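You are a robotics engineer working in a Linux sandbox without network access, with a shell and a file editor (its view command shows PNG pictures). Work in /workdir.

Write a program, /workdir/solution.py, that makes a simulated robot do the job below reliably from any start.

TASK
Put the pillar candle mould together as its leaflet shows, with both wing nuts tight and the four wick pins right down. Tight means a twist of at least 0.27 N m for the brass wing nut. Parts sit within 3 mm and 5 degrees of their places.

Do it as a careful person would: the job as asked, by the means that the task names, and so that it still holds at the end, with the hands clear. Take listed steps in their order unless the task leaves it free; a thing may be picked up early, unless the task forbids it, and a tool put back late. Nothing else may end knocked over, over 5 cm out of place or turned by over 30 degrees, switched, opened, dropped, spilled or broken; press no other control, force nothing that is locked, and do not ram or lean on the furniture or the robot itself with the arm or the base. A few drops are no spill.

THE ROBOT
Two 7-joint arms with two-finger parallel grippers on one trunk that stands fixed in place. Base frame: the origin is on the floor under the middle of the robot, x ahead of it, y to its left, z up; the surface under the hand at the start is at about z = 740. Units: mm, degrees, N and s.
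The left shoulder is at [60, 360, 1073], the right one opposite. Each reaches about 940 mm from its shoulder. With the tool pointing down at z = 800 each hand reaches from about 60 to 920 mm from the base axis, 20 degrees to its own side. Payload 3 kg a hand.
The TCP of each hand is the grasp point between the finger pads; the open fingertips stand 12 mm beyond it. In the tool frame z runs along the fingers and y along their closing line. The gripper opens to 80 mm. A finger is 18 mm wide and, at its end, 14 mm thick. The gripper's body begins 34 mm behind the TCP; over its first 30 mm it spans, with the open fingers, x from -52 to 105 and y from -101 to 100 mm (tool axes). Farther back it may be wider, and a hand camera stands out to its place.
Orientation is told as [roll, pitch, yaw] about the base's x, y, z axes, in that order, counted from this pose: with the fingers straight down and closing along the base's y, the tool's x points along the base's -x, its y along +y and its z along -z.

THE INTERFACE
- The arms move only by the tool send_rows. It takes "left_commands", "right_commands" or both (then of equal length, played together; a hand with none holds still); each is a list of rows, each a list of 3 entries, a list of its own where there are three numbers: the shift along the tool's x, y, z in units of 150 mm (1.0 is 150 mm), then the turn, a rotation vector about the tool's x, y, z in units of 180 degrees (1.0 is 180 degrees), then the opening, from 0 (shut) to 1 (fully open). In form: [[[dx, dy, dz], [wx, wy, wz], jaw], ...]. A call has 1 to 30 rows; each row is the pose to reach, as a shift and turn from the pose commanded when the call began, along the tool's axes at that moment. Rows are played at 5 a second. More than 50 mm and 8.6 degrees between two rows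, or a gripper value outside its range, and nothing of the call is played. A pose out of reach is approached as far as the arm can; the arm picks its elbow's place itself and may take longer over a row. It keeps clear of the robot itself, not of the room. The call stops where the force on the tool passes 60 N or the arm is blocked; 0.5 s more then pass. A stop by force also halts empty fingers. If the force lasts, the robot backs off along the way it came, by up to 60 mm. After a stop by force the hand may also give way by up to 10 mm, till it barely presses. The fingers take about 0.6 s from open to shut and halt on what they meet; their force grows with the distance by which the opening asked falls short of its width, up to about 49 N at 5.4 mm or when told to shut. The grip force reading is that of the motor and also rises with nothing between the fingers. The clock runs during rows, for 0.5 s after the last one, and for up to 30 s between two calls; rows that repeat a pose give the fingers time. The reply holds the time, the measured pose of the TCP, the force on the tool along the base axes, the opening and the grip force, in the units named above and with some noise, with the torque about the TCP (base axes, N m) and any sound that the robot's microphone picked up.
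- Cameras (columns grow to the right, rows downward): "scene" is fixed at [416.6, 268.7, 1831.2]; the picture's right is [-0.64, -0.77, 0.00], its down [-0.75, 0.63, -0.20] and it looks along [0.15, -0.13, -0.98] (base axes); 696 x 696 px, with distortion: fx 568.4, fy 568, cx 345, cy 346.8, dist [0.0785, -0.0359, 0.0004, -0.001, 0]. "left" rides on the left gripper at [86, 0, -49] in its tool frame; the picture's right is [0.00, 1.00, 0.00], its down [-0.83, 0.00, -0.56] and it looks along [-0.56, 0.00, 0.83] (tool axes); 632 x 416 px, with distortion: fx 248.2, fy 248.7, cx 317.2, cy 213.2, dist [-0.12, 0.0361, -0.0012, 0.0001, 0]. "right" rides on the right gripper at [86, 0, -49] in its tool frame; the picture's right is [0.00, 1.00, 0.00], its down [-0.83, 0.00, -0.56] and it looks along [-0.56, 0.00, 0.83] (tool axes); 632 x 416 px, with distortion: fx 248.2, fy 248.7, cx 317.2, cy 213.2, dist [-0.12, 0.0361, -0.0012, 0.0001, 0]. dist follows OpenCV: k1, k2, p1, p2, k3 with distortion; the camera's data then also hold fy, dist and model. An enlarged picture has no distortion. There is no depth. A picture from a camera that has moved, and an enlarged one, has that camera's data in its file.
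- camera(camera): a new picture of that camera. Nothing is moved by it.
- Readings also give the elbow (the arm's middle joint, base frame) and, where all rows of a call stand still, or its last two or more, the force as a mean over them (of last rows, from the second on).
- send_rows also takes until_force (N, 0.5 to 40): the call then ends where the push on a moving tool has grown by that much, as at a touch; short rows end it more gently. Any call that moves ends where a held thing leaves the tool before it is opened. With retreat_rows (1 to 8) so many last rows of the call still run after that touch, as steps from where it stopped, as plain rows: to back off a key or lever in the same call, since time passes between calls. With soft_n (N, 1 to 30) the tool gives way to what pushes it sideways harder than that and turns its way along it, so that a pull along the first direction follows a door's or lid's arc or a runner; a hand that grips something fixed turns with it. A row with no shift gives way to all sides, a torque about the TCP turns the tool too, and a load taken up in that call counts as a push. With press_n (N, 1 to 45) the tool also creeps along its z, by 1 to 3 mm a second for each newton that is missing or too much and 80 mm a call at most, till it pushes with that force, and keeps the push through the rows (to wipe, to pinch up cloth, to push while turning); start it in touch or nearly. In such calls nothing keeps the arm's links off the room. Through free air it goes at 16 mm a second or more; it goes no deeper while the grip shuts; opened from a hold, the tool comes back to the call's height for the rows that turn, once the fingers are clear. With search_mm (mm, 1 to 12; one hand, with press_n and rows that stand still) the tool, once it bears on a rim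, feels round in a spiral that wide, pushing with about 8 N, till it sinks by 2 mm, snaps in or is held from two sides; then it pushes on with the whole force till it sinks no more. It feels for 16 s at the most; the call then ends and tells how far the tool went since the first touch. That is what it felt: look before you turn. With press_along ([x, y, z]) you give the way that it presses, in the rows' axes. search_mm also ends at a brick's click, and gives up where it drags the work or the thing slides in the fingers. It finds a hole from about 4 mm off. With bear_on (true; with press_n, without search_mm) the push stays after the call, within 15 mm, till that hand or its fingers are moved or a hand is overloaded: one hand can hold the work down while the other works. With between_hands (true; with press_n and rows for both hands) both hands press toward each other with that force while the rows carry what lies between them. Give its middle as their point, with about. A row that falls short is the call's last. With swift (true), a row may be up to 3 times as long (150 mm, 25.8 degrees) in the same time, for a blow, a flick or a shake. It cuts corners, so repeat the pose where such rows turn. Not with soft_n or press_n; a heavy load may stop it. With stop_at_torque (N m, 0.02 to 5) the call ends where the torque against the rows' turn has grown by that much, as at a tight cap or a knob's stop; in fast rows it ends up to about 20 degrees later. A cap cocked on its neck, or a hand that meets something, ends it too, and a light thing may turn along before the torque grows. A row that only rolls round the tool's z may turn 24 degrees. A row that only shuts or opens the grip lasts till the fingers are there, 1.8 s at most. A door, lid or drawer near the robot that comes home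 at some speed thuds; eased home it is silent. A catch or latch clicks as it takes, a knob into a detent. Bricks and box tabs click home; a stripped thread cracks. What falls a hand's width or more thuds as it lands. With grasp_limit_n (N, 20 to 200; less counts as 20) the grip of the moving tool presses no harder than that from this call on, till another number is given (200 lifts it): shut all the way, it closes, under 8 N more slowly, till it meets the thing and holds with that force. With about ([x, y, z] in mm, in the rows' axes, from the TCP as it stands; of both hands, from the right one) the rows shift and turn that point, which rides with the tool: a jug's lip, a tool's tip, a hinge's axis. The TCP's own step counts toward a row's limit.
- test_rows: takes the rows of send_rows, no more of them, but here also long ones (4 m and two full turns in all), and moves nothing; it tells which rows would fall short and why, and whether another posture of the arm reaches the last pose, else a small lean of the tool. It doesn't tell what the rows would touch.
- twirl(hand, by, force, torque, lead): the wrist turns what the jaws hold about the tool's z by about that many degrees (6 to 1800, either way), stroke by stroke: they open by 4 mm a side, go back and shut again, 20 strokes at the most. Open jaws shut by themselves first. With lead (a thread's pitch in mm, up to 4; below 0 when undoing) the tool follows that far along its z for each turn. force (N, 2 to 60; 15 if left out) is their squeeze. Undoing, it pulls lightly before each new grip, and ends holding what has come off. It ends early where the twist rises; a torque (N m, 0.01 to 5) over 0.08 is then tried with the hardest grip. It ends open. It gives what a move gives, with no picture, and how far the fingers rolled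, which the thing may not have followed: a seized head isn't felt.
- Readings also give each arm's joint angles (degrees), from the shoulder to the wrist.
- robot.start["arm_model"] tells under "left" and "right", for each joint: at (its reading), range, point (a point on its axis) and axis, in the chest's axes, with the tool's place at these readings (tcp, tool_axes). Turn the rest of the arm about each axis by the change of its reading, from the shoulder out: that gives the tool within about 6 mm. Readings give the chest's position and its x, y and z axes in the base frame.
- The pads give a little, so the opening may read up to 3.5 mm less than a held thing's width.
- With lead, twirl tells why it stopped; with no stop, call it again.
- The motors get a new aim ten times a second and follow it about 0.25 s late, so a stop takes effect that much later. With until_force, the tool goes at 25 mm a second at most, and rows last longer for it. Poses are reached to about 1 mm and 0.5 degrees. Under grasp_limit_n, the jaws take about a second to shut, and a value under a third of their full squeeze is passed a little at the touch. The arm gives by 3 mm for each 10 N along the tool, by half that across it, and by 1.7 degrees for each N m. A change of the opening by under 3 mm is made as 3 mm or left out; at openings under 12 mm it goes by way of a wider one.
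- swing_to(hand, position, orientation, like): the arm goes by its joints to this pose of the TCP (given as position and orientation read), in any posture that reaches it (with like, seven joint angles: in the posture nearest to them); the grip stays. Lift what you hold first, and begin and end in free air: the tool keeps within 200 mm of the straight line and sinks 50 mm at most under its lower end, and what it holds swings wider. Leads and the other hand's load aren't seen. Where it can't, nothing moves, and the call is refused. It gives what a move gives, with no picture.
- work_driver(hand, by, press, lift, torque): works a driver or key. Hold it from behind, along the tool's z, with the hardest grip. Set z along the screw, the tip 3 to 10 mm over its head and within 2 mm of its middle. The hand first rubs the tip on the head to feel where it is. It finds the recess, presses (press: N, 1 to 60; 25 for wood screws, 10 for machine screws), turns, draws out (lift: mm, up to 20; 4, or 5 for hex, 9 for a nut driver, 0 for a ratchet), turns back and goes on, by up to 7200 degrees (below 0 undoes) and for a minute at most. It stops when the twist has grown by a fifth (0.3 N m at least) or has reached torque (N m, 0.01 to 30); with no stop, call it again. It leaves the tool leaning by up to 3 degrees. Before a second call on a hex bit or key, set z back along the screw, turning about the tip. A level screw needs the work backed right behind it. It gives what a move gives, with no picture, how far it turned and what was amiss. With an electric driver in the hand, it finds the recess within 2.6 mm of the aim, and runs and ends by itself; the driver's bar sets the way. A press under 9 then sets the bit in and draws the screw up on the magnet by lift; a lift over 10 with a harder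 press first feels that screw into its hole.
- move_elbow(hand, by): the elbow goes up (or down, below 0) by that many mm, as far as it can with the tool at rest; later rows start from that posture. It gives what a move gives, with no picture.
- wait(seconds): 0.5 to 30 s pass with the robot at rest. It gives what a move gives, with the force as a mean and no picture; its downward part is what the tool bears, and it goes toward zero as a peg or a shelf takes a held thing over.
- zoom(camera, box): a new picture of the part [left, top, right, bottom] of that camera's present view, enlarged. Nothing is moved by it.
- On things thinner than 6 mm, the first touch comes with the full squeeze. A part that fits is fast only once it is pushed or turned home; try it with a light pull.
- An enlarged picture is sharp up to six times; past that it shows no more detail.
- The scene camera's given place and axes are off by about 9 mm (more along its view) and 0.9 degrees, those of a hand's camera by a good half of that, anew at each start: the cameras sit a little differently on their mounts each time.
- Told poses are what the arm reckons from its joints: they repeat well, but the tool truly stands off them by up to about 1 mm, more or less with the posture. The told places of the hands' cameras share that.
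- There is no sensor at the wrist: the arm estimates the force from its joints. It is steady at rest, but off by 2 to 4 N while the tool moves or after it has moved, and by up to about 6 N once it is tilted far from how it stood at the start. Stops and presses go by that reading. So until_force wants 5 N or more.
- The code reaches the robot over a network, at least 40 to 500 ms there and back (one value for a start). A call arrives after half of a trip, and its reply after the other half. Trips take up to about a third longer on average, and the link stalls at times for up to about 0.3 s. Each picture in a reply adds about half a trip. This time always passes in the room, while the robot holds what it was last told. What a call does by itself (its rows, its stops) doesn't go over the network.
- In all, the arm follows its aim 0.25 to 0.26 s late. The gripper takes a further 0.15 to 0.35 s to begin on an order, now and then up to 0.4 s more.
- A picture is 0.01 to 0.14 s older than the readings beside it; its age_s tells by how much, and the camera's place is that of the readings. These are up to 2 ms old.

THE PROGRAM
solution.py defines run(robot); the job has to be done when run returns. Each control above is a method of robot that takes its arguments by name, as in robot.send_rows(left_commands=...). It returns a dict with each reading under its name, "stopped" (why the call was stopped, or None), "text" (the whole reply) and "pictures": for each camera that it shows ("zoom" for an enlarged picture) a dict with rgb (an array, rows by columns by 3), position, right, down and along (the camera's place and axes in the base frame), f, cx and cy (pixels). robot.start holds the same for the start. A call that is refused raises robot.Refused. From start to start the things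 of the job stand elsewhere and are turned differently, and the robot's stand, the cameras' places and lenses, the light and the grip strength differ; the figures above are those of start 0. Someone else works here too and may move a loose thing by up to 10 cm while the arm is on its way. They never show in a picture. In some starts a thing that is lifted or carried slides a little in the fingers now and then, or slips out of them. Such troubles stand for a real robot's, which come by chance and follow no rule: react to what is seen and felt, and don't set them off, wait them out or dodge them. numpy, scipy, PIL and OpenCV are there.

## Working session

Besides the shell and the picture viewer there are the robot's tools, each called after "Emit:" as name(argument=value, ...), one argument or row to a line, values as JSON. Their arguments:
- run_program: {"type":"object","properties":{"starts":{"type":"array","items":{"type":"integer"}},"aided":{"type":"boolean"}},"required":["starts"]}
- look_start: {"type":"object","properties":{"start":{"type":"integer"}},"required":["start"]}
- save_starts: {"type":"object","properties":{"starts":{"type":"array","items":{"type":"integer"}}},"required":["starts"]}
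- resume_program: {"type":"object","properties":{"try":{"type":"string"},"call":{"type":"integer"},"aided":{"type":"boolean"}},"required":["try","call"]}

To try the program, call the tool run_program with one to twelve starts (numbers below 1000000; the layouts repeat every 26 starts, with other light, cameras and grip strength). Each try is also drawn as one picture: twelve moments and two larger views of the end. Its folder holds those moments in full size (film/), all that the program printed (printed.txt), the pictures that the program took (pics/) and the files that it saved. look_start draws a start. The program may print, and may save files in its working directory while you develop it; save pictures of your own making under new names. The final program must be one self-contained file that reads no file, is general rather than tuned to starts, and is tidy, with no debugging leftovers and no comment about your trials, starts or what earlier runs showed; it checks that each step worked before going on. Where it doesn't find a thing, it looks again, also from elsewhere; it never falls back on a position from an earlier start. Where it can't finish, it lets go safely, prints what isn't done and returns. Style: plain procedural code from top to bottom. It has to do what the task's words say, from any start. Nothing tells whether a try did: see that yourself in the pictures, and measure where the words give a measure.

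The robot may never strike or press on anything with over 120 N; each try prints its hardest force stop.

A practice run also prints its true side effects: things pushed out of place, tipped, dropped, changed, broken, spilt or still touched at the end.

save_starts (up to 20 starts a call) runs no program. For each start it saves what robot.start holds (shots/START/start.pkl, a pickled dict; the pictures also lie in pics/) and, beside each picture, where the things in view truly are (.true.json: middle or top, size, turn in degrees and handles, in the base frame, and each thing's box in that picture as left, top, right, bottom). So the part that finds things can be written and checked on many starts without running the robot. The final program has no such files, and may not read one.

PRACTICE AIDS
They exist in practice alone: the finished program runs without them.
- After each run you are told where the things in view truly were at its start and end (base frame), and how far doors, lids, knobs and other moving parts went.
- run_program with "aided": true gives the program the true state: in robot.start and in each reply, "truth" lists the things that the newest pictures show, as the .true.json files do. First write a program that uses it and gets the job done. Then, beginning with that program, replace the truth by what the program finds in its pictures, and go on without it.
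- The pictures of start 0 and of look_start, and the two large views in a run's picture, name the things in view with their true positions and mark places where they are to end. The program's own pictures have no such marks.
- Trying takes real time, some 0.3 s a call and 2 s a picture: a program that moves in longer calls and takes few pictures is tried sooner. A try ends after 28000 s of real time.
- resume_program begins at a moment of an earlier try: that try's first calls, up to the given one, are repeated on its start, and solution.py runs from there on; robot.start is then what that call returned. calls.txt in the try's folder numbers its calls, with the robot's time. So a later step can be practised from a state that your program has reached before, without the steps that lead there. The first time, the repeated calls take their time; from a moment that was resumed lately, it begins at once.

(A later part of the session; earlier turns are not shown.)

```bash
cd /workdir/dev; cat p1_core.py p4_plan.py
```

```text
"""Puts the pillar candle mould together: plugs, tubes, top plate, wing nuts, pin guides, wick pins.

Lengths are in mm and angles in degrees. A pose is a pair (position, rotation matrix) in the base
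frame. The tool's attitude is (yaw, tilt, roll): a positive tilt lifts the hand's camera.
"""
from types import SimpleNamespace

import cv2
import numpy as np
from scipy.optimize import least_squares
from scipy.spatial.transform import Rotation

S = SimpleNamespace()  # what is known of the robot and the table

UP = np.array([0.0, 0.0, 1.0])
SHOULDER = {"left": np.array([60.0, 360.0, 1073.0]), "right": np.array([60.0, -360.0, 1073.0])}
FULL_STRETCH = 716.0  # from shoulder to wrist
SIDE = {"left": 1, "right": -1}
OTHER = {"left": "right", "right": "left"}
PARK = {"left": np.array([380.0, 520.0, 1100.0]), "right": np.array([380.0, -520.0, 1100.0])}

SEATS = (-81.0, -27.0, 27.0, 81.0)  # along the stand, from its middle
RODS = (-128.0, 128.0)
OWN_ROD = {"left": RODS[0], "right": RODS[1]}
HOLES = (-63.0, -21.0, 21.0, 63.0)  # along the pin holder
STAND_TOP, ROD_TOP, PLATE_ON_REST = 16.0, 113.0, 20.0  # above the table
TUBE_HEIGHT, PLATE_WIDTH, PLATE_THICK = 70.0, 52.0, 8.0
PIN_LENGTH, PIN_IN_HOLDER, HOLDER_TOP = 116.0, 5.0, 40.0
THREAD_PITCH = 1.25
NUT_OPENING, WING_PLAY = 26.0, 48.0  # fingers set squarely beside the wings of a nut turn so far before they touch
NUT_CAGE = 20.0  # at this opening a nut cannot slip out sideways
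TIGHT, TIGHT_ENOUGH = 0.6, 0.42  # N m: the aim, and the least twist that a nut has to bear at rest
TIP = 12.0  # from the TCP to the finger tips
GRIP_HEIGHT = {"plug": 18.5, "tube": 58.0, "plate": 13.0, "nut": 15.0, "guide": 19.5, "pin": 114.0}  # TCP over foot
WIDTH = {"plug": 46.0, "tube": 43.0, "plate": 28.0, "nut": 39.0, "guide": 37.5, "pin": 13.0}  # where they are gripped
FALLS_UPRIGHT = {"plug": 48, "tube": 12, "plate": 15, "nut": 36, "guide": 48, "pin": 0}  # let go with less lean than this, a part stands up
LOOKS_NEARER = {"plug": 1.1, "plate": 1.7}  # to the camera, by so much, when held
ASKEW = 22.0  # the closing fingers straighten a round part that leans less than this
KEYED = ("plate", "nut")  # these are gripped along their own x
PLACES = {"plug": SEATS, "tube": SEATS, "plate": (0.0,), "nut": RODS, "guide": SEATS, "pin": SEATS}  # the leaflet's order
HOME = {"plug": 12.0, "tube": 25.0, "plate": 95.0, "nut": 103.0, "guide": 97.4, "pin": 13.0}  # foot over table, in place
ENTRY = {"plug": 4.0, "tube": 9.0, "plate": 18.0, "nut": 10.0, "guide": 6.0, "pin": 99.4}  # how far each part goes in
LATER = {"nut": 8.5, "pin": 22.0}  # these are let go so far short, then screwed or pressed home
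HIGHEST = {"plug": 1.0, "tube": 5.0}  # a part that stops higher over its place, or else 3 mm, stands on a rim
HOST = {"tube": "plug", "nut": "plate", "guide": "plate", "pin": "guide"}
PATCH = {"plug": 21.0, "tube": 24.0, "plate": 10.0, "nut": 11.0, "guide": 17.0, "pin": 7.0}  # radius of its colour
SEEN_AT = {"plug": 10.0, "tube": TUBE_HEIGHT, "nut": 9.0, "guide": 13.0, "pin": 113.0}  # heights of their tell-tales


class Trouble(Exception):
    """A step went wrong; the message says how."""


# ---------------------------------------------------------------- geometry

def vec(*values):
    return np.array(values, float)


def turn(axes, angles):
    return Rotation.from_euler(axes, angles, degrees=True).as_matrix()


def wrap(angle, period=360):
    return (angle + period / 2) % period - period / 2


def heading(direction):
    return np.degrees(np.arctan2(direction[1], direction[0]))


def length(v):
    return np.linalg.norm(v, axis=-1)


def frame(attitude):
    return turn("z", attitude[0]) @ np.diag([-1.0, 1.0, -1.0]) @ turn("YX", attitude[1:])


def carry(pose, points):
    return np.asarray(points, float) @ pose[1].T + pose[0]


def chain(first, second):
    return carry(first, second[0]), first[1] @ second[1]


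def inverse(pose):
    return -pose[0] @ pose[1], pose[1].T


def upright(position, yaw=0.0):
    return np.array(position, float), turn("z", yaw)


def lean(pose):
    return np.degrees(np.arccos(np.clip(pose[1][2, 2], -1, 1)))


def ring(radius, z, x=0.0):
    a = np.radians(np.arange(0, 360, 6))
    return np.column_stack([x + radius * np.cos(a), radius * np.sin(a), np.full(len(a), z)])


def drum(radius, low, high, x=0.0):
    return np.vstack([ring(radius, low, x), ring(radius, high, x)])


def block(xs, ys, zs):
    return np.array([(x, y, z) for x in xs for y in ys for z in zs], float)


def wing(side):
    rim = [(7.3, 1.4), (13.9, 4.1), (19.8, 14.0), (17.7, 20.7), (12.1, 19.7), (7.5, 11.7)]
    return np.array([(side * x, y, z) for x, z in rim for y in (-1.8, 1.8)])


def shape_of(solids, marks=(), shades=None):
    """Convex solids, convex marks on their top or bottom, and whether each mark is lighter (1) or darker (-1) inside."""
    return SimpleNamespace(solids=list(solids), marks=list(marks), shades=list(shades or [0] * len(marks)))


SHAPES = {  # each has its origin under its middle
    "plug": shape_of([drum(23, 1, 13), np.vstack([drum(18.7, 13, 19.5), ring(16.4, 22)])],
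                     [ring(16.2, 22), ring(2.3, 0)]),
    "tube": shape_of([drum(21.8, 0, 70)], [ring(21.8, 70), ring(19.1, 69.2), ring(19.1, 0.8)], [1, -1, 0]),
    "guide": shape_of([drum(19.1, 6, 15.1), drum(14.5, 1, 6)],
                      [ring(19.1, 15.1), ring(11.9, 14.5), ring(6, 15.1), ring(11.9, 0.5), ring(2.4, 0)]),
    "pin": shape_of([np.vstack([drum(6.85, 101, 114.3), drum(5.8, 99.4, PIN_LENGTH)]), drum(1.85, 3, 99)]),
    "nut": shape_of([drum(7.9, 0, 11), wing(1), wing(-1)]),
    "plate": shape_of([], [block((-142, 142), (-26, 26), (PLATE_THICK,))]
                      + [ring(15.5, PLATE_THICK, x) for x in SEATS]),
    "stand": shape_of([], [block((-147.8, 147.8), (-36.8, 36.8), (STAND_TOP,))]
                      + [ring(3, ROD_TOP, x) for x in RODS] + [ring(24.5, STAND_TOP, x) for x in SEATS]),
    "leaflet": shape_of([], [np.array([(x, *edge) for x in (-212.0, 212.0) for edge in ((0, 4), (145, 260))])]),
}


# ---------------------------------------------------------------- moving the arms

def reading(hand, name):
    return np.array(S.reply[hand + "_" + name], float)


def tool_pose(hand):
    return reading(hand, "position"), turn("xyz", reading(hand, "orientation")) @ frame((0, 0, 0))


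def bearing(hand, position):
    return heading(position - SHOULDER[hand])


def tool_attitude(hand):
    """The measured attitude, with the yaw unwrapped as the wrist joint has it."""
    position, axes = tool_pose(hand)
    rough = bearing(hand, position) + SIDE[hand] * reading(hand, "joint angles")[6]
    yaw = rough + wrap(heading(-axes[:, 0]) - rough)
    tilt, roll, _ = Rotation.from_matrix(frame((yaw, 0, 0)).T @ axes).as_euler("YXZ", degrees=True)
    return vec(yaw, tilt, roll)


def resync(hand):
    S.at[hand], S.att[hand] = reading(hand, "position"), tool_attitude(hand)


def send(hand, rows, **options):
    S.reply = S.robot.send_rows(**{hand + "_commands": rows}, **options)
    return S.reply["stopped"]


def row(shift, rotation, opening):
    return [(np.asarray(shift) / 150).tolist(), (np.asarray(rotation) / 180).tolist(), float(opening) / 80]


def move(hand, position=None, attitude=None, step=45.0, swing=8.0, rest=1, **options):
    """Goes straight to a pose. Returns why the arm stopped early, or None."""
    goal = S.at[hand] if position is None else np.array(position, float)
    end = S.att[hand] if attitude is None else np.array(attitude, float)
    while True:
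        start, begin = S.at[hand], S.att[hand]
        axes = frame(begin)
        count = int(max(1, np.ceil(length(goal - start) / step), np.ceil(length(end - begin) / swing)))
        rows = []
        for k in range(1, min(count, 20) + 1):
            S.at[hand], S.att[hand] = start + (goal - start) * k / count, begin + (end - begin) * k / count
            rotation = Rotation.from_matrix(axes.T @ frame(S.att[hand])).as_rotvec(degrees=True)
            rows.append(row((S.at[hand] - start) @ axes, rotation, S.jaw[hand]))
        stopped = send(hand, rows + rows[-1:] * rest, **options)
        off, askew = reading(hand, "position") - S.at[hand], tool_attitude(hand) - S.att[hand]
        free = reading(hand, "contact_force")[2] < 5
        if stopped or free and (length(off) > 2.5 or length(askew) > 1.5):
            resync(hand)
        elif free:
            S.at[hand], S.att[hand] = S.at[hand] + 0.4 * off, S.att[hand] + 0.4 * askew
        if not stopped and length(off) > 12:
            stopped = "fell short"
        if stopped or count <= 20:
            return stopped


def set_jaws(hand, opening, **options):
    S.jaw[hand] = opening
    send(hand, [row((0, 0, 0), (0, 0, 0), opening)] * 3, **options)
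    return float(reading(hand, "opening"))


def pause(seconds=0.5):
    S.reply = S.robot.wait(seconds=seconds)


# ---------------------------------------------------------------- pictures

def camera_pose(picture):
    axes = np.column_stack([picture["right"], picture["down"], picture["along"]])
    return np.array(picture["position"], float), Rotation.from_matrix(axes).as_matrix()


def nudged(pose, change):
    return chain(pose, (change[:3], Rotation.from_rotvec(change[3:], degrees=True).as_matrix()))


def project(view, points, eye=None):
    x, y, z = carry(inverse(eye or view.eye), np.atleast_2d(points)).T
    x, y = x / np.maximum(z, 5), y / np.maximum(z, 5)
    k1, k2, p1, p2, k3 = view.lens.get("dist", np.zeros(5))
    r2 = np.minimum(x * x + y * y, 9)
    gain = 1 + r2 * (k1 + r2 * (k2 + r2 * k3))
    u = x * gain + 2 * p1 * x * y + p2 * (r2 + 2 * x * x)
    v = y * gain + 2 * p2 * x * y + p1 * (r2 + 2 * y * y)
    lens = view.lens
    return np.column_stack([lens["f"] * u + lens["cx"], lens.get("fy", lens["f"]) * v + lens["cy"]])


def fingers(opening):
    pieces = [block((-22, 22), np.linspace(-100, 100, 9), (-36, -60))]
    for side in (-1, 1):
        def across(*offsets):
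            return [side * (opening / 2 + offset) for offset in offsets]
        pieces.append(block((-9, 9), across(0, 14), (-6, TIP)))
        pieces.append(np.vstack([block((-9, 9), across(7, 14), (-6,)), block((-11, 11), across(8, 26), (-25, -35))]))
    return pieces


def cover(view, pieces, grow):
    """The mask of the pixels that these convex pieces cover, grown by some pixels."""
    mask = np.zeros(view.rgb.shape[:2], np.uint8)
    for piece in pieces:
        cv2.fillConvexPoly(mask, cv2.convexHull(np.int32(project(view, piece).clip(-5000, 5000).round())), 1)
    kernel = np.ones((2 * abs(grow) + 1,) * 2, np.uint8)
    return (cv2.dilate if grow > 0 else cv2.erode)(mask, kernel) > 0


def look(hand, points=None, margin=0.0):
    """A picture from a hand's camera, enlarged to the points and a margin round them if given."""
    if points is None:
        picture = S.robot.camera(camera=hand)["pictures"][hand]
    else:
        eye = nudged(chain(tool_pose(hand), S.mount[hand]), S.mount_error[hand])
        pixels = project(SimpleNamespace(eye=eye, lens=S.lens[hand]), points)
        size = vec(*S.lens[hand]["rgb"].shape[1::-1])
        scale = S.lens[hand]["f"] / length(np.atleast_2d(points) - eye[0]).min()
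        low, high = (pixels.min(0) - margin * scale).clip(0, size), (pixels.max(0) + margin * scale).clip(0, size)
        half = size / 2 * np.clip(max(*(high - low) / size, scale / 4.5), 0.2, 0.98)
        middle = ((low + high) / 2).clip(half, size - half)
        box = [int(round(v)) for v in np.r_[middle - half, middle + half]]
        picture = S.robot.zoom(camera=hand, box=box)["pictures"]["zoom"]
    told = camera_pose(picture)
    view = SimpleNamespace(hand=hand, lens=picture, rgb=picture["rgb"], told=told,
                           eye=nudged(told, S.mount_error[hand]), tool=chain(told, inverse(S.mount[hand])))
    view.soft = cv2.GaussianBlur(np.float32(view.rgb), (0, 0), 0.8)
    own = [carry(view.tool, piece) for piece in fingers(reading(hand, "opening"))]
    view.hidden = cover(view, own, int(picture["f"] / (90 if hand in S.calibrated else 25)))
    return view


def aim(hand, target, distance, attitude):
    """Where the tool has to be for its camera to face the target from that distance."""
    eye, axes = S.mount[hand]
    return target - frame(attitude) @ (eye + distance * (axes[:, 2] - 0.1 * axes[:, 1]))


def begin(robot):
    S.robot, S.reply, S.table = robot, robot.start, 740.0
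    S.at, S.att, S.jaw, S.lens, S.mount, S.mount_error, S.wood = ({} for _ in range(7))
    S.calibrated, S.parts, S.scenery, S.balked, S.tight = set(), [], [], [], False
    S.setbacks, S.dice = 0, np.random.default_rng(0)  # after setbacks other ways get a chance
    for hand in SIDE:
        resync(hand)
        S.jaw[hand] = 80.0
        S.lens[hand] = robot.start["pictures"][hand]
        S.mount[hand] = chain(inverse(tool_pose(hand)), camera_pose(S.lens[hand]))
        S.mount_error[hand] = np.zeros(6)


# ---------------------------------------------------------------- keeping clear of things

def shell(xs, ys, zs):
    """Points all over the faces of a box."""
    ticks = [np.linspace(low, high, int(abs(high - low) / 12) + 2) for low, high in (xs, ys, zs)]
    points = block(*ticks)
    return points[sum(np.isin(points[:, k], ticks[k][[0, -1]]) for k in range(3)) > 0]


HAND = np.vstack([shell((-22, 22), (-101, 101), (-34, -90)), shell((-52, -22), (-18, 18), (-44, -82)),
                  shell((-29, 29), (-72, 72), (-76, -108)), shell((-20, 20), (45, 88), (-105, -135)),
                  shell((78, 110), (-14, 14), (-47, -82)),
                  *(shell((x, x + 12), (-12, 12), (-102 + x / 4, -110 + x / 4)) for x in (30, 45, 60)),
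                  *(ring(45, z)[::3] for z in range(-100, -240, -14))])
FOREARM = np.array([(x, y, z - 0.7 * max(abs(y + 22) - 78, 0))  # its underside, from the wrist: back, left and down
                    for x, z in [*ring(68, 0)[14:32:2, :2], *((x, 68 - x / 4) for x in range(20, 200, 13))]
                    for y in range(-130, 86, 12)])


def wrist_place(hand, position, axes):
    """Where the arm's wrist joint lies when the tool stands like this."""
    top = position - 207 * axes[:, 2]
    outward = top - SHOULDER[hand]
    outward -= outward.dot(axes[:, 2]) * axes[:, 2]
    return top - 88 * outward / length(outward)


def stretch(hand, position, attitude):
    return length(wrist_place(hand, position, frame(attitude)) - SHOULDER[hand])


def in_reach(hand, position, attitude):
    """Whether the arm takes this pose with its elbow up and its wrist joints clear of their ends."""
    axes = frame(attitude)
    arm = wrist_place(hand, position, axes) - SHOULDER[hand]
    span, twist = length(arm), SIDE[hand] * (attitude[0] - bearing(hand, position))
    if not (270 < span < FULL_STRETCH and -192 < twist < (45 if attitude[1] < -20 else 105)):
        return False
    forearm = 12 + np.degrees(np.arccos((47600 + span ** 2) / (786 * span)) - np.arcsin(arm[2] / span))
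    outward, sideways = np.degrees(np.arcsin(axes[:, 2] @ turn("z", heading(arm))[:, :2]))
    return outward < 10 or 90 - forearm - outward > abs(sideways) / 2 - 22


def yaws(hand, position, step=10):
    """The yaws that the wrist can take at this place."""
    return bearing(hand, position) + SIDE[hand] * np.arange(-195, 106, step)


def hull_points(hand, position, attitude, opening, load=None):
    """Points on the outside of the hand, the lower arm and the load."""
    axes = frame(attitude)
    wrist = wrist_place(hand, position, axes)
    inward = (SHOULDER[hand] - wrist) / length(SHOULDER[hand] - wrist)
    leftward = np.cross(axes[:, 2], inward) / length(np.cross(axes[:, 2], inward))
    arm = wrist + FOREARM @ np.array([inward, leftward, np.cross(inward, leftward)])
    carried = [carry(load.held, solid[::3]) for solid in solids_of(load.kind)] if load else []
    return np.vstack([carry((position, axes), np.vstack([HAND, *fingers(opening)[1:], *carried])), arm])


def solids_of(kind):
    return SHAPES[kind].solids or [shell((-142, 142), (-26, 26), (0, PLATE_THICK))]


def slab(pose, half, top, middle=(0, 0), slope=0.0, radius=0.0):
    """An obstacle that is solid all the way down, with its top this high above the pose."""
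    x, y, _ = carry(pose, [*middle, 0])
    yaw = np.radians(heading(pose[1][:, 0]))
    return [x, y, np.cos(yaw), np.sin(yaw), *half, radius, pose[0][2] + top, slope]


def column(points):
    middle = (points[:, :2].min(0) + points[:, :2].max(0)) / 2
    radius = max(length(points[:, :2] - middle).max(), 9)  # a thinner one would pass between the points of the hull
    return slab(upright([*middle, 0]), (0, 0), points[:, 2].max(), radius=radius)


def obstacles(but=None):
    found = S.scenery + [slab(S.stand, (148, 37), STAND_TOP), slab(S.holder, (90, 27), HOLDER_TOP)]
    found += [slab(S.plate_rest, (81, 10), -7)] + [slab(S.plate_rest, (7.5, 38), 0, (x, 0)) for x in (-81, 81)]
    found += [column(carry(S.stand, ring(4, ROD_TOP, x))) for x in RODS]
    for part in S.parts:
        if part is not but and part.held is None:
            if part.kind == "plate":
                found.append(slab(part.pose, (142, 26), PLATE_THICK))
            else:
                found += [column(carry(part.pose, solid)) for solid in solids_of(part.kind)]
    return np.array(found)


def gaps(points, around):
    """How far these points stay from each obstacle nearby."""
    near = length(around[:, :2] - points[0, :2]) < 420 + around[:, 4:6].max(1)
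    x, y, cos, sin, half_u, half_v, radius, top, slope = np.float32(around[near]).T[:, :, None]
    px, py, pz = np.float32(points).T
    u, v = (px - x) * cos + (py - y) * sin, (py - y) * cos - (px - x) * sin
    a, b = abs(u) - half_u, abs(v) - half_v
    beside = np.hypot(a.clip(0), b.clip(0)) + np.maximum(a, b).clip(None, 0) - radius
    above = (pz - top - slope * v.clip(-half_v, half_v)) / np.hypot(1, slope)
    return np.maximum(beside, above).min(1)


def swept(points, shift):
    return np.vstack([points + share * shift for share in np.linspace(0, 1, int(2 + length(shift) / 20))])


def balked(position, attitude):
    """Whether the hand has been stopped before on its way down to nearly this pose."""
    return any(length((position - place)[:2]) < 12 and position[2] < place[2] + 12 and length(attitude - turned) < 15
               for place, turned in S.balked)


def cheapest(options, opening, but=None, sweep=None):
    """The best of some options (hand, position, attitude, cost), counting crowding; None if all hit something."""
    around, best = obstacles(but), None
    options = [(*way, cost + abs(way[2][0] - S.att[way[0]][0]) / 180 + S.dice.uniform(0, 5 * S.setbacks))
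               for *way, cost in options]
    for hand, position, attitude, cost in sorted(options, key=lambda option: option[3]):
        if best and cost >= best.cost:
            break
        ends = [position] if sweep is None else [position, position + sweep]
        if all(in_reach(hand, end, attitude) for end in ends) and not balked(position, attitude):
            points = hull_points(hand, position, attitude, opening)
            gap = gaps(points, around)
            if sweep is not None and gap.min() > 0.5:
                gap = gaps(swept(points, sweep), around)
            cost += ((16 - gap).clip(0) ** 2).sum() / 16 + max(stretch(hand, position, attitude) - FULL_STRETCH + 12, 0)
            if gap.min() > 0.5 and points[:, 2].min() > S.table + 0.5 and not (best and cost >= best.cost):
                best = SimpleNamespace(hand=hand, position=position, attitude=vec(*attitude), cost=cost, gap=gap.min())
    return best


def load_of(hand):
    return next((part for part in S.parts if part.held is not None and part.hand == hand), None)


def within_reach(hand, place, attitudes):
    """The place, drawn towards the shoulder until the arm reaches it in all these attitudes."""
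    while max(stretch(hand, place, attitude) for attitude in attitudes) > FULL_STRETCH:
        place = place - 5 * turn("z", bearing(hand, place))[:, 0]
    return place


def level_way(hand, start, goal, attitude):
    """Way points between two places. The hand turns nearer to the shoulder if need be, and upright if it turns far."""
    begin = S.att[hand]
    turns = [begin, attitude]
    if max(length(begin[1:]), length(attitude[1:])) > 20 and abs(attitude[0] - begin[0]) > 20:
        turns[1:1] = begin * (1, 0, 0), attitude * (1, 0, 0)
    passed = np.vstack([np.linspace(first, second, 9) for first, second in zip(turns, turns[1:])])
    places = np.repeat([within_reach(hand, place, passed) for place in (start, goal)], len(turns) // 2, axis=0)
    return [(within_reach(hand, start, [begin]), begin), *zip(places, turns), (within_reach(hand, goal, [attitude]), attitude)]


def route(hand, position, attitude):
    """Way points up, across and down to a pose, high enough for the hand and its load to pass over all."""
    start, around, height = S.at[hand], obstacles(), 0
    floor = vec(-np.inf, -np.inf, min(max(start[2], position[2]), S.table + 200))
    while height < floor[2]:
        level, height = level_way(hand, np.maximum(start, floor), np.maximum(position, floor), attitude), floor[2]
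        steps = [(a + share * (b - a), p + share * (q - p)) for (a, p), (b, q) in zip(level, level[1:])
                 for share in np.linspace(0, 1, int(2 + length(b - a) / 15 + length(q - p) / 8))]
        for place, turned in steps:
            while gaps(hull_points(hand, np.maximum(place, floor), turned, S.jaw[hand], load_of(hand)), around).min() < 18:
                floor += 10 * UP
    return level + [(position, attitude)]


def raise_elbow(hand):
    """Brings the elbow back up if it has wandered to one side."""
    sideways = (reading(hand, "elbow") - SHOULDER[hand]) @ turn("z", bearing(hand, S.at[hand]))[:, 1]
    if abs(sideways) > 140 and abs(S.att[hand][1]) < 12:
        S.reply = S.robot.move_elbow(hand=hand, by=150)
        resync(hand)


def unwind(hand):
    """Takes an arm that is wound up or overstretched into free air, and swings it back to its usual posture."""
    for place, turned in route(hand, vec(540, 380 * SIDE[hand], 1080), np.zeros(3)):
        move(hand, place, turned)
    S.reply = S.robot.swing_to(hand=hand, position=place.tolist(), orientation=[0, 0, 0], like=[0, 0, 0, 118, 0, 62, 0])
    resync(hand)


def go_round(hand, position, attitude):
    """Goes to a pose by a way that is clear of the things. It feels its way down into a narrow place."""
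    shoulder, elbow = reading(hand, "joint angles")[2:4]
    if (abs(shoulder) > 80 or elbow < 24) and not load_of(hand):
        unwind(hand)
    way = route(hand, vec(*position), vec(*attitude))
    if way[0][0][2] > S.at[hand][2] + 1:
        go(hand, *way[0], step=25)
    if not load_of(hand):
        raise_elbow(hand)
    narrow = gaps(hull_points(hand, *way[-1], S.jaw[hand], load_of(hand)), obstacles()).min() < 8
    for (last, before), (place, turned) in zip(way, way[1:]):
        if length(place - last) + length(turned - before) > 0.01:
            stopped = move(hand, place, turned, **({"until_force": 15} if narrow and place is way[-1][0] else {}))
            if stopped:
                S.balked += [] if load_of(hand) else way[-1:]
                raise Trouble("the arm stopped on its way: " + stopped)


def park(hand):
    if length(S.at[hand] - PARK[hand]) > 20:
        go_round(hand, PARK[hand], (0, 0, 0))


def travel(hand, position, attitude):
    """Goes to a pose by a clear way, with the other arm parked."""
    park(OTHER[hand])
    go_round(hand, position, attitude)


def vantages(hand, target):
    """Two poses from which a hand's camera sees a place from different sides."""
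    around, options = obstacles(), []
    for distance in (170, 240, 320, 420):
        for attitude in ((yaw, tilt, 0) for yaw in yaws(hand, target, 30) for tilt in (0, 15)):
            position = aim(hand, target, distance, attitude)
            eye = carry((position, frame(attitude)), S.mount[hand][0])
            screened = (gaps(np.linspace(target, eye, 30)[6:], around) < 8).any()
            options.append((hand, position, attitude, distance / 20 + 20 * screened))
    first = cheapest(options, 80)
    if not first:
        return []
    apart = [min(length((frame(option[2]) - frame(first.attitude)) @ S.mount[hand][1][:, 2]), 0.75) for option in options]
    return first, cheapest([(*way, cost - 25 * angle) for (*way, cost), angle in zip(options, apart)], 80)
```

```bash
cd /workdir/dev; cat p6_handle.py
```

```text
# ---------------------------------------------------------------- picking up and putting down

def extent(part):
    return carry(part.pose, np.vstack(solids_of(part.kind)))


def middle_of(part):
    """The middle of a part, or of a pin's knob."""
    return carry(part.pose, solids_of("pin")[0]).mean(0) if part.kind == "pin" else extent(part).mean(0)


def in_front(view, piece, part):
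    points = extent(part)
    return piece[:, 2].max() > points[:, 2].max() - 8 and length(piece - view.eye[0]).min() < length(points - view.eye[0]).min()


def in_holder(pose):
    return lean(pose) < 6 and (abs(carry(inverse(S.holder), pose[0])) < (90, 27, 20)).all()


def supposed(kind, pose):
    return SimpleNamespace(kind=kind, pose=pose, held=None, seat=None)


def visible_shape(part):
    """A part's shape, less what is sunk in the mould or the holder, and squashed if it is rubber in a grip."""
    shape, scale, floor = SHAPES[part.kind], 1, vec(-np.inf, -np.inf, 0)
    if part.kind == "plug" and part.held is not None:
        scale = (1, (reading(part.hand, "opening") + 1.5) / WIDTH["plug"], 1)
    if part.kind in ("plug", "guide", "pin") and part.seat is not None:
        floor[2] = S.table + HOME[part.kind] + ENTRY[part.kind] - part.pose[0][2]
    elif part.kind == "pin" and part.held is None and in_holder(part.pose):
        floor[2] = HOLDER_TOP - PIN_IN_HOLDER
        shape = shape_of(shape.solids + [ring(3.6, 0)])
    return shape_of([np.maximum(solid * scale, floor) for solid in shape.solids],
                    [mark * scale for mark in shape.marks], shape.shades)


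def sight(part, views, spread, reach, axes=np.eye(3), needed=0.5):
    """Fits a part's pose to some pictures. Returns whether the part is there."""
    pieces = rods(S.stand) + silhouettes(part)
    blockers = [piece for piece in pieces if any(in_front(view, piece, part) for view in views)]
    pose, quality, _ = fit(views, visible_shape(part), part.pose, spread, reach, blockers, axes)
    if quality > needed:
        part.pose = pose
    return quality > needed


def postures(kind):
    """The ways that a part may stand, lie or lean, as rotations."""
    step = 9 if kind == "pin" else 22.5
    slants = np.arange(step, {"pin": 118, "tube": 91}.get(kind, 179), step)
    axes = [(yaw, slant) for slant in slants for yaw in np.arange(0, 360, step / np.sin(np.radians(slant)))]
    if kind == "plate":
        return turn("ZYZ", [(yaw, 0, 0) for yaw in range(-178, 1, 2)])
    if kind == "nut":
        ways = [(yaw, slant, 0) for slant in (0, 180) for yaw in range(0, 180, 15)]
        ways += [(yaw, 90, roll) for yaw in range(0, 360, 15) for roll in (71, 90, 109)]
        return turn("ZYZ", ways + [(*axis, roll) for axis in axes[::2] for roll in (0, 45, 90, 135)])
    return turn("ZYZ", [(*axis, 0) for axis in [(0, 0)] + axes + [(0, 180)] * (kind in ("plug", "guide"))])


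def colouring(part, view):
    """Where a picture shows a part's colour that no other part of its kind accounts for."""
    others = [carry(other.pose, solid) for other in S.parts for solid in solids_of(other.kind)
              if other.kind == part.kind and other is not part and other.sure]
    return colour_match(part.kind, *hues(view, np.log(view.soft + 12))) * ~(view.hidden | cover(view, others, 3))


def patches(kind, views, colours, points):
    """How plainly the two best pictures show a patch of a part's colour and size at each of these points."""
    scores = []
    for view, colour in zip(views, colours):
        radius = PATCH[kind] * view.lens["f"] / np.percentile(length(points - view.eye[0]), 20)
        patch = cv2.GaussianBlur(colour, (0, 0), 0.6 * radius) - cv2.GaussianBlur(colour, (0, 0), 1.5 * radius)
        u, v = np.int32(project(view, points).round().clip(-1, patch.shape[::-1])).T
        scores.append(np.pad(patch, (0, 1))[v, u])
    return np.sort(scores, axis=0)[-2:].sum(0)


def best_offset(views, shape, pose, offsets):
    """The one of some offsets of a pose that the pictures' edges bear out best."""
    votes = np.zeros(len(offsets))
    for view in views:
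        edge, normals, shades = (values[::3] for values in outline(view, shape, pose, ()))
        if len(edge) >= 10:
            step = 1.4 * scale_at(view, carry(pose, edge))
            pixels = project(view, np.vstack(carry(pose, edge) + offsets[:, None])).reshape(len(offsets), -1, 2)
            votes += np.sqrt(contrast(cv2.GaussianBlur(view.soft, (0, 0), 0.6 * step), pixels, normals * step, shades)).mean(1)
    return offsets[votes.argmax()]


def posed_at(kind, middle, axes):
    """The pose with a part's middle at a place, or over it if the table is in the way."""
    trial = supposed(kind, (np.zeros(3), axes))
    x, y, z = middle - middle_of(trial)
    return vec(x, y, max(z, S.table - extent(trial)[:, 2].min())), axes


def guesses(kind, views, colours, place):
    """Sets of poses near a place for a part that is looked for, the likeliest set first."""
    if kind in ("plate", "tube"):  # bare metal has no colour of its own
        poses = [posed_at(kind, place, axes) for axes in postures(kind)]
        yield poses
        offsets = block(range(-54, 55, 3), range(-54, 55, 3), range(-16, 33, 8))
        yield [(pose[0] + best_offset(views, SHAPES[kind], pose, offsets), pose[1]) for pose in poses]
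        return
    points = block(place[0] + np.arange(-90, 91, 3), place[1] + np.arange(-90, 91, 3), S.table + np.arange(5, 150, 3))
    for _ in range(3):
        patch = points[(patches(kind, views, colours, points) * (1 - length(points - place) / 300)).argmax()]
        yield [posed_at(kind, patch, axes) for axes in postures(kind)]
        blobs = [cv2.connectedComponents(np.uint8(colour > 0.2))[1] for colour in colours]
        colours = [colour * ~np.isin(blob, blob[cover(view, [patch + ring(PATCH[kind], 0)], 0)])
                   for view, colour, blob in zip(views, colours, blobs)]


def recognise(part, views, place):
    """The pose of a part near a place that explains the pictures best, as (quality, pose)."""
    kind, blockers, reach = part.kind, rods(S.stand), 6 if part.kind == "pin" else 12
    colours, found = [colouring(part, view) for view in views], []
    for poses in guesses(kind, views, colours, place):
        for guess in sorted(poses, key=lambda pose: -support(views, SHAPES[kind], pose, blockers, reach))[:10]:
            trial = supposed(kind, guess)
            screens = [piece for piece in silhouettes(part) if any(in_front(view, piece, trial) for view in views)]
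            pose, quality, _ = fit(views, visible_shape(trial), guess, (8, 8, 8, 12, 12, 12), reach, blockers + screens)
            solids = [carry(pose, solid) for solid in solids_of(kind)]
            if kind not in ("tube", "plate"):
                inside = [colour[cover(view, solids[:1], 0)] for view, colour in zip(views, colours)]
                quality *= ramp(min(pixels.sum() / max(len(pixels), 1) for pixels in inside), 0.05, 0.25)
            quality *= not taken(part, middle_of(supposed(kind, pose)))
            found.append((quality - max(S.table - 1.5 - np.vstack(solids)[:, 2].min(), 0) / 20, pose))
        if max(quality for quality, _ in found) > 0.72:
            break
    return max(found, key=lambda entry: entry[0])


def taken(part, place):
    """Whether another part of the same kind is known to be at a place, and not just under it."""
    offsets = [place - middle_of(other) for other in S.parts if other.kind == part.kind and other is not part and other.sure]
    return any(length(offset[:2]) < PATCH[part.kind] and offset[2] < PATCH[part.kind] / 2 for offset in offsets)


def stood_on_table(pose):
    return upright([*pose[0][:2], S.table], heading(pose[1][:, 0]))


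def examine(part, place):
    """Looks closely at a place from two sides. Returns whether the part is near it, in whatever posture."""
    for _ in range(2):
        views = []
        for vantage in vantages("left", place) or vantages("right", place):
            S.jaw[vantage.hand] = 80
            travel(vantage.hand, vantage.position, vantage.attitude)
            views.append(look(vantage.hand, place, {"plate": 160, "pin": 120}.get(part.kind, 85)))
        quality, pose = recognise(part, views, place) if views else (0, part.pose)
        aimed, place = place, middle_of(supposed(part.kind, pose))
        print("EXAMINE", part.kind, quality, place, lean(pose))
        if quality > 0.8 or quality < 0.5 or length(place - aimed) < 25:
            break
    if quality < 0.6:
        return False
    part.pose = stood_on_table(pose) if lean(pose) < 5 and pose[0][2] < S.table + 4 and part.kind != "pin" else pose
    return True


def confirm(part):
    """Looks how a part has come to lie where it was put."""
    if not examine(part, vec(*middle_of(part)[:2], S.table + PATCH[part.kind])):
        raise Trouble("the " + part.kind + " did not stay where it was put")
    part.sure = True


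def gripped(part, hand):
    """Whether the opening suits the part. Rubber squashes, and a pin may be held by its shaft."""
    return -{"plug": 17.5, "pin": 12.2}.get(part.kind, 4.5) < reading(hand, "opening") - WIDTH[part.kind] < 4


def check_load(part):
    """Measures how a part lies in the fingers. Returns the picture, or None if the part is not made out."""
    part.pose = chain(tool_pose(part.hand), part.held)
    if not gripped(part, part.hand):
        raise Trouble("the " + part.kind + " has left the fingers")
    view = look(part.hand, extent(part), 12)
    spread = vec(2, 0.4, 2, 0.4, 1 if part.kind == "pin" else 3, 3 if part.kind == "nut" else 0.6)
    for slack, needed in ((1, 0.65), (3, 0.65 if part.kind == "plate" else 0.4)):
        if sight(part, [view], spread * slack, 6 * slack, view.tool[1], needed):
            shift, axes = chain(inverse(view.tool), part.pose)
            ray = shift - S.mount[part.hand][0]
            part.held = shift + LOOKS_NEARER.get(part.kind, 0) * ray / length(ray), axes
            return view
    return None


def lowest_tip(attitude):
    """From the TCP to about where the tips of the shut fingers are lowest."""
    corners = block((-9, 9), (-14, 14), (TIP,)) @ frame(attitude).T
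    return np.average(corners, 0, np.exp(-corners[:, 2] / 2))


def floor_under(part):
    return S.table if part.kind == "plate" else max(extent(part)[:, 2].min(), S.table)


def grip_point(part, attitude, lower=0):
    """Where the TCP holds a part: on its axis, but high enough for the finger tips to clear what it lies on."""
    point, upward = carry(part.pose, (0, 0, GRIP_HEIGHT[part.kind] - lower)), frame(attitude)[2]
    if part.kind == "nut" and lean(part.pose) > 45:  # one wing tip may lie on the table
        point -= lowest_tip(attitude) * (1, 1, 0)
    return vec(*point[:2], max(point[2], floor_under(part) + 0.8 + abs(upward) @ (9, 0, TIP)))


def grip_yaw(part):
    return heading(part.pose[1][:, 0]) + 90 if part.kind in KEYED else heading(part.pose[1][:, 2])


def tilt_cost(part, yaw, tilt):
    """How ill a tilt suits a grip. A lying part is best taken so that tilting the tool can stand it up."""
    slant, axes = lean(part.pose), part.pose[1]
    towards = np.cos(np.radians(yaw - heading(axes[:, 2])))
    if slant <= ASKEW:
        return abs(tilt - towards * slant) / 10 + 4 * (tilt != 0) + slant * (1 - abs(towards)) / 2
    if slant >= 180 - ASKEW:
        return min(abs(tilt - 52), abs(tilt + 30))
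    if part.kind == "nut" and abs(tilt) > 25 and abs(axes[2, 0]) > 0.14:  # the pads' corners would miss the lower wing
        return np.inf
    least_lean = slant - towards * tilt - (55 if towards < 0 else 45 if part.kind in ("tube", "pin") else 30)
    if least_lean > FALLS_UPRIGHT[part.kind]:
        return abs(tilt) / 10 + 25
    return abs(tilt) / 10 + max(least_lean, 0) / 4 + 10 * (part.kind == "nut" and abs(tilt) > 20)


def makeshift_grips(pin, hand):
    """The ways to grip a lying pin across its shaft, or by the two ends of its knob with a finger over the shaft."""
    for yaw, skew, tilt in block(grip_yaw(pin) + np.arange(-360, 361, 180), (0, -12, 12, -24, 24), range(-50, 51, 10)):
        cost = 40 + abs(tilt) / 10 + abs(skew) + 60 * (hand == "right")
        across, lengthwise = (yaw + skew, tilt, 0), (yaw + skew + 90, tilt, 0)
        for lower in (0, 35, 60, 85, 105):
            yield hand, grip_point(pin, across, lower), across, cost
        for aside in (0, -5, 5):
            yield hand, middle_of(pin) - frame(lengthwise) @ (aside, 0, TIP + 2.4), lengthwise, cost + 15 + abs(aside)


def grips(part, hand):
    """The ways to grip a part."""
    slant, choices, tilts = lean(part.pose), yaws(hand, part.pose[0]), [*range(-50, 51, 10), 52]
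    if part.kind in KEYED or ASKEW < slant < 180 - ASKEW:
        choices, tilts = grip_yaw(part) + np.arange(-360, 361, 180), range(-50, 56, 5)
    for yaw in choices:
        for tilt in tilts:
            position, cost = grip_point(part, (yaw, tilt, 0)), tilt_cost(part, yaw, tilt) + 60 * (hand == "right")
            if cost < np.inf:
                yield hand, position, (yaw, tilt, 0), cost
            if slant <= ASKEW and abs(tilt) >= 20 and part.kind in ("plug", "tube", "guide"):  # the very tips reach farther
                yield hand, position + 7 * np.sign(tilt) * turn("z", yaw)[:, 0], (yaw, tilt, 0), cost + 15
    if part.kind == "pin" and slant > 45:
        yield from makeshift_grips(part, hand)


def best_grip(part):
    return cheapest([grip for hand in SIDE for grip in grips(part, hand)], WIDTH[part.kind] + 13, part)


def hover(way):
    """The place above a pose from where a part is looked at, as high as the arm reaches."""
    heights = [height for height in (70, 55, 40) if stretch(way.hand, way.position + height * UP, way.attitude) < FULL_STRETCH]
    return way.position + max(heights, default=30) * UP


def approach(part, way):
    """Goes above a pose at a part and looks where exactly the part is, from elsewhere if it is hidden from there."""
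    opening, place = S.jaw[way.hand], middle_of(part)
    travel(way.hand, hover(way), way.attitude)
    spread = (5, 5, 0.2, 1.5, 1.5, 3) if part.kind == "pin" or lean(part.pose) > 5 else (5, 5, 0.2, 0.1, 0.1, 3)
    if not sight(part, [look(way.hand, extent(part), 25)], spread, 12):
        part.sure = examine(part, place)
        if not part.sure or length(middle_of(part) - place) > 12:
            raise Trouble("the " + part.kind + " is not where it was")
        S.jaw[way.hand] = opening
        travel(way.hand, hover(way), way.attitude)


def edge_distance(points):
    """How far places lie from the left edge of the table."""
    return S.bench_width - carry(inverse(S.bench), points)[..., 1]


def rolls(part):
    return part.kind in ("tube", "pin") and lean(part.pose) > 45


def touches(part):
    """The ways to set the tips of the shut fingers on the top of a part, or their end flat on a pin's shaft."""
    top = vec(*middle_of(part)[:2], min(extent(part)[:, 2].max(), floor_under(part) + (17 if part.kind == "plug" else 99)))
    slants = (0, 9, -9, 15, -15, 22, -22, 29, -29, 36, -36)
    for hand in SIDE:
        outward = turn("z", bearing(hand, top))[:, 0]
        for attitude in block(yaws(hand, top, 8), (*slants, 44, 52), slants):
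            cost, down = length(attitude[1:]) / 10 + 10 * (hand == "right"), frame(attitude)[:, 2]
            if part.kind == "pin":
                for along in (15, 35, 55, 75):
                    lift = 2 + TIP * abs(down @ part.pose[1][:, 2])
                    yield hand, carry(part.pose, (0, 0, along)) - TIP * down + lift * UP, attitude, cost + abs(attitude[2]) / 2
            elif part.kind != "guide" or abs(attitude[1] * attitude[2]) > 200:  # only a corner catches between the spokes
                for short in (0, 8):
                    yield hand, top - lowest_tip(attitude) - short * outward, attitude, cost + 4 * short


def pushes(part, shift):
    """The ways to set the shut fingers down about 10 mm behind a part, to push it in this direction."""
    ahead, middle = shift / length(shift), middle_of(part)
    behind = middle + (((extent(part) - middle) @ ahead).min() - 22) * ahead
    for hand in SIDE:
        for attitude in block(heading(shift) + np.arange(-360, 361, 90), (0, 15, -15, 25, -25, 45), (0, 15, -15)):
            position = vec(*behind[:2], floor_under(part) + 2.5) - lowest_tip(attitude)
            yield hand, position, attitude, abs(attitude[1]) / 10 + abs(attitude[2]) / 3 + 10 * (hand == "right")


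def helpful_shifts(part):
    """The clear ways along the table to places where a part can be gripped, the best first."""
    pose, points, around, found = part.pose, extent(part)[::5] + 2 * UP, obstacles(part), []
    grazing = min(gaps(points, around).min(), 0) - 3
    for direction in ring(1, 0)[::3] @ (turn("z", grip_yaw(part)) if rolls(part) else S.stand[1]).T:
        for distance in (40, 80, 130, 200, 280):
            part.pose = pose[0] + distance * direction, pose[1]
            on_table = edge_distance(extent(part)).min() > 20 and extent(part)[:, 0].min() > 340
            if not on_table or gaps(swept(points, distance * direction), around).min() < grazing:
                break
            grip = best_grip(part)
            found += [(grip.cost + distance / 10, distance * direction)] if grip else []
            if grip and grip.cost < 15:
                break
    part.pose = pose
    return [shift for _, shift in sorted(found, key=lambda entry: entry[0])]


def best_stroke(part):
    """How to slide a part to where it can be gripped, as (way, stroke, whether it is pushed rather than dragged by its top)."""
    shifts = helpful_shifts(part)
    for shift in shifts[:20]:
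        stroke = shift * (1 + 10 / length(shift))
        way = cheapest(pushes(part, shift), 0, part, stroke)
        if way and cheapest([(way.hand, way.position, way.attitude, 0)], 0):
            return way, stroke, True
    for shift in [shift for shift in shifts if not rolls(part) or abs(wrap(heading(shift) - grip_yaw(part), 180)) < 5][:12]:
        way = cheapest(touches(part), 0, part, shift)
        if way:
            return way, shift, False
    return None


def draw_in(part, way, stroke, pushing):
    """Slides a part that cannot be gripped where it lies towards a place where it can."""
    hand, planned, S.jaw[way.hand] = way.hand, extent(part).mean(0), 60
    approach(part, way)
    position = way.position + extent(part).mean(0) - planned
    if length(position - way.position) > 2.5 and not cheapest([(hand, position, way.attitude, 0)], 0, part):
        return
    set_jaws(hand, 0)
    go(hand, vec(*position[:2], S.at[hand][2]))
    part.sure = False
    move(hand, position - (0 if pushing else 15) * UP, step=3, until_force=7)
    if S.at[hand][2] > position[2] + 6:
        S.balked.append((position, way.attitude))
        raise Trouble("the fingers do not get down to the " + part.kind)
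    position[2] = S.at[hand][2] - (0 if pushing else 3)
    go(hand, position)
    move(hand, position + stroke, step=4, until_force=15)
    go(hand, S.at[hand] + 50 * UP)
    part.pose = part.pose[0] + stroke * (0.9 if pushing else 0.6), part.pose[1]
    confirm(part)


def pick(part, grip):
    """Grips a part. Returns False if the grip does not suit the part as it is seen from close by."""
    hand, attitude = grip.hand, grip.attitude
    offset, planned = grip.position - grip_point(part, attitude), grip_yaw(part)
    S.jaw[hand] = WIDTH[part.kind] + 13
    approach(part, grip)
    position = grip_point(part, attitude) + offset
    if part.kind in KEYED or ASKEW < lean(part.pose) < 180 - ASKEW:
        attitude[0] += wrap(grip_yaw(part) - planned, 180)
    if not cheapest([(hand, position, attitude, 0)], S.jaw[hand], part):
        return False
    go(hand, vec(*position[:2], position[2] + 25 if grip.gap > 8 else S.at[hand][2]), attitude)
    part.sure = False
    if move(hand, position, step=8, until_force=10) and length(S.at[hand] - position) > 2.5:
        S.balked.append((position, attitude))
        raise Trouble("the fingers do not get down to the " + part.kind)
    set_jaws(hand, 0, grasp_limit_n=20 if part.kind == "nut" and lean(part.pose) > 45 else 200)
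    if not gripped(part, hand):
        raise Trouble("the grip on the " + part.kind + " failed")
    shift, axes = chain(inverse(tool_pose(hand)), part.pose)
    if part.kind not in KEYED and lean(part.pose) > 5:
        square = axes[:, 2] * ((1, 0, 1) if abs(axes[1, 2]) < 0.7 else (0, 1, 0))
        straighten = Rotation.align_vectors([square], [axes[:, 2]])[0].as_matrix()
        shift, axes = straighten @ shift, straighten @ axes
    shift[1] = -GRIP_HEIGHT[part.kind] * axes[1, 2]
    part.hand, part.held = hand, (shift, axes if part.kind in KEYED else axes @ turn("z", heading(axes[1]) - 90))
    return True


def carrying(part, place, yaw):
    """The tool's position and attitude that stand a held part upright at a place."""
    x, y, z = part.held[1][:, 2]
    attitude = vec(yaw, heading((np.hypot(y, z), x)), heading((-z, -y)))
    return place - frame(attitude) @ part.held[0], attitude


def let_go(part):
    hand = part.hand
    part.pose = chain(tool_pose(hand), part.held)
    set_jaws(hand, WIDTH[part.kind] + 11)
    part.held = None
    go(hand, S.at[hand] + 60 * UP, step=20)


def free_spots(near):
    """Places on the table with much room round them, that the left hand reaches from straight above."""
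    around = obstacles()
    tall = np.vstack([around[around[:, 7] > S.table + 30], slab(S.stand, (148, 37), ROD_TOP)])
    spots = block(np.arange(460, 740, 20), np.arange(-100, 520, 20), (S.table,))
    spots = spots[edge_distance(spots) > 70]
    room = np.array([min(gaps(spot[None], around).min() + 45, gaps(spot[None], tall).min(), 115) for spot in spots])
    worth = room - length(spots - near) / 40 - (length((spots - SHOULDER["left"])[:, :2]) - 720).clip(0)
    for _ in range(6):
        best = spots[worth.argmax()]
        yield best, (115 - worth.max()) / 10
        worth[length(spots - best) < 70] = -np.inf


def load_points(part, position, attitude):
    return carry(chain((position, frame(attitude)), part.held), np.vstack(solids_of(part.kind)))


def resting(part, spot, attitude):
    """Where the tool has to be for its load to touch the table at a spot."""
    points = load_points(part, np.zeros(3), attitude)
    return spot - (*points[:, :2].mean(0), points[:, 2].min())


def regrip_cost(kind, spot, top):
    """How awkward it is to stand up a part that lies at a spot with its top to that heading."""
    yaw, tilt = (top, 50) if kind in ("tube", "pin") else (top + 180, -15)
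    ways = [[("left", spot + 17 * UP, (wrap(yaw + off + 60) - 60, tilt, 0), 0)] for off in (-15, 15)]
    return sum(getattr(cheapest(way, WIDTH[kind] + 13), "cost", 50) for way in ways)


def landings(part):
    """The ways to put a held part down: upright, else on its side, else as it was taken."""
    x, _, z = part.held[1][:, 2]
    erect, hand, around = heading((-z, x)), part.hand, obstacles()
    for spot, crowding in free_spots(part.pose[0]):
        again = {}
        for tilt in {S.att[hand][1].round(), *range(-55, 66, 5), erect if abs(erect) < 55 else 0}:
            slant = lean(chain((spot, frame((0, tilt, 0))), part.held))
            if slant < FALLS_UPRIGHT[part.kind]:
                cost = slant
            elif 78 < slant < 101 or abs(slant - lean(part.pose)) < 3:
                cost = 100 + abs(slant - 87) + 3 * max(slant - 92, 0)
            else:
                continue
            drop = max(S.table + 1.5 - resting(part, spot, (0, tilt, 0))[2] - (HAND @ frame((0, tilt, 0))[2]).min(), 0)
            for yaw in yaws(hand, spot, 15) if drop < (9 if lean(part.pose) > 135 else 1) else ():
                attitude, extra = (yaw, tilt, 0), crowding + drop
                position = resting(part, spot, attitude) + drop * UP
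                if cost >= 100:  # it has to be taken up again as it will lie
                    top = round(heading(frame(attitude) @ part.held[1][:, 2]) / 15) * 15
                    if top not in again:
                        again[top] = regrip_cost(part.kind, spot, top)
                    extra += again[top]
                if gaps(load_points(part, position, attitude), around).min() > 10:
                    yield hand, position, attitude, cost + extra


def set_down(part):
    """Puts a held part down on a free spot, as nearly upright as the hand can."""
    landing = cheapest(landings(part), WIDTH[part.kind] + 11)
    if not landing:
        raise Trouble("there is no room to put the " + part.kind + " down")
    hand, attitude = part.hand, landing.attitude
    spot = landing.position - resting(part, np.zeros(3), attitude)
    travel(hand, landing.position + 12 * UP, attitude)
    beyond = 0.7 if check_load(part) else 8
    move(hand, resting(part, spot, attitude) - beyond * UP, step=3, until_force=8)
    let_go(part)
    if lean(part.pose) < 6:
        part.pose, part.sure = stood_on_table(part.pose), True
    else:
        confirm(part)
```

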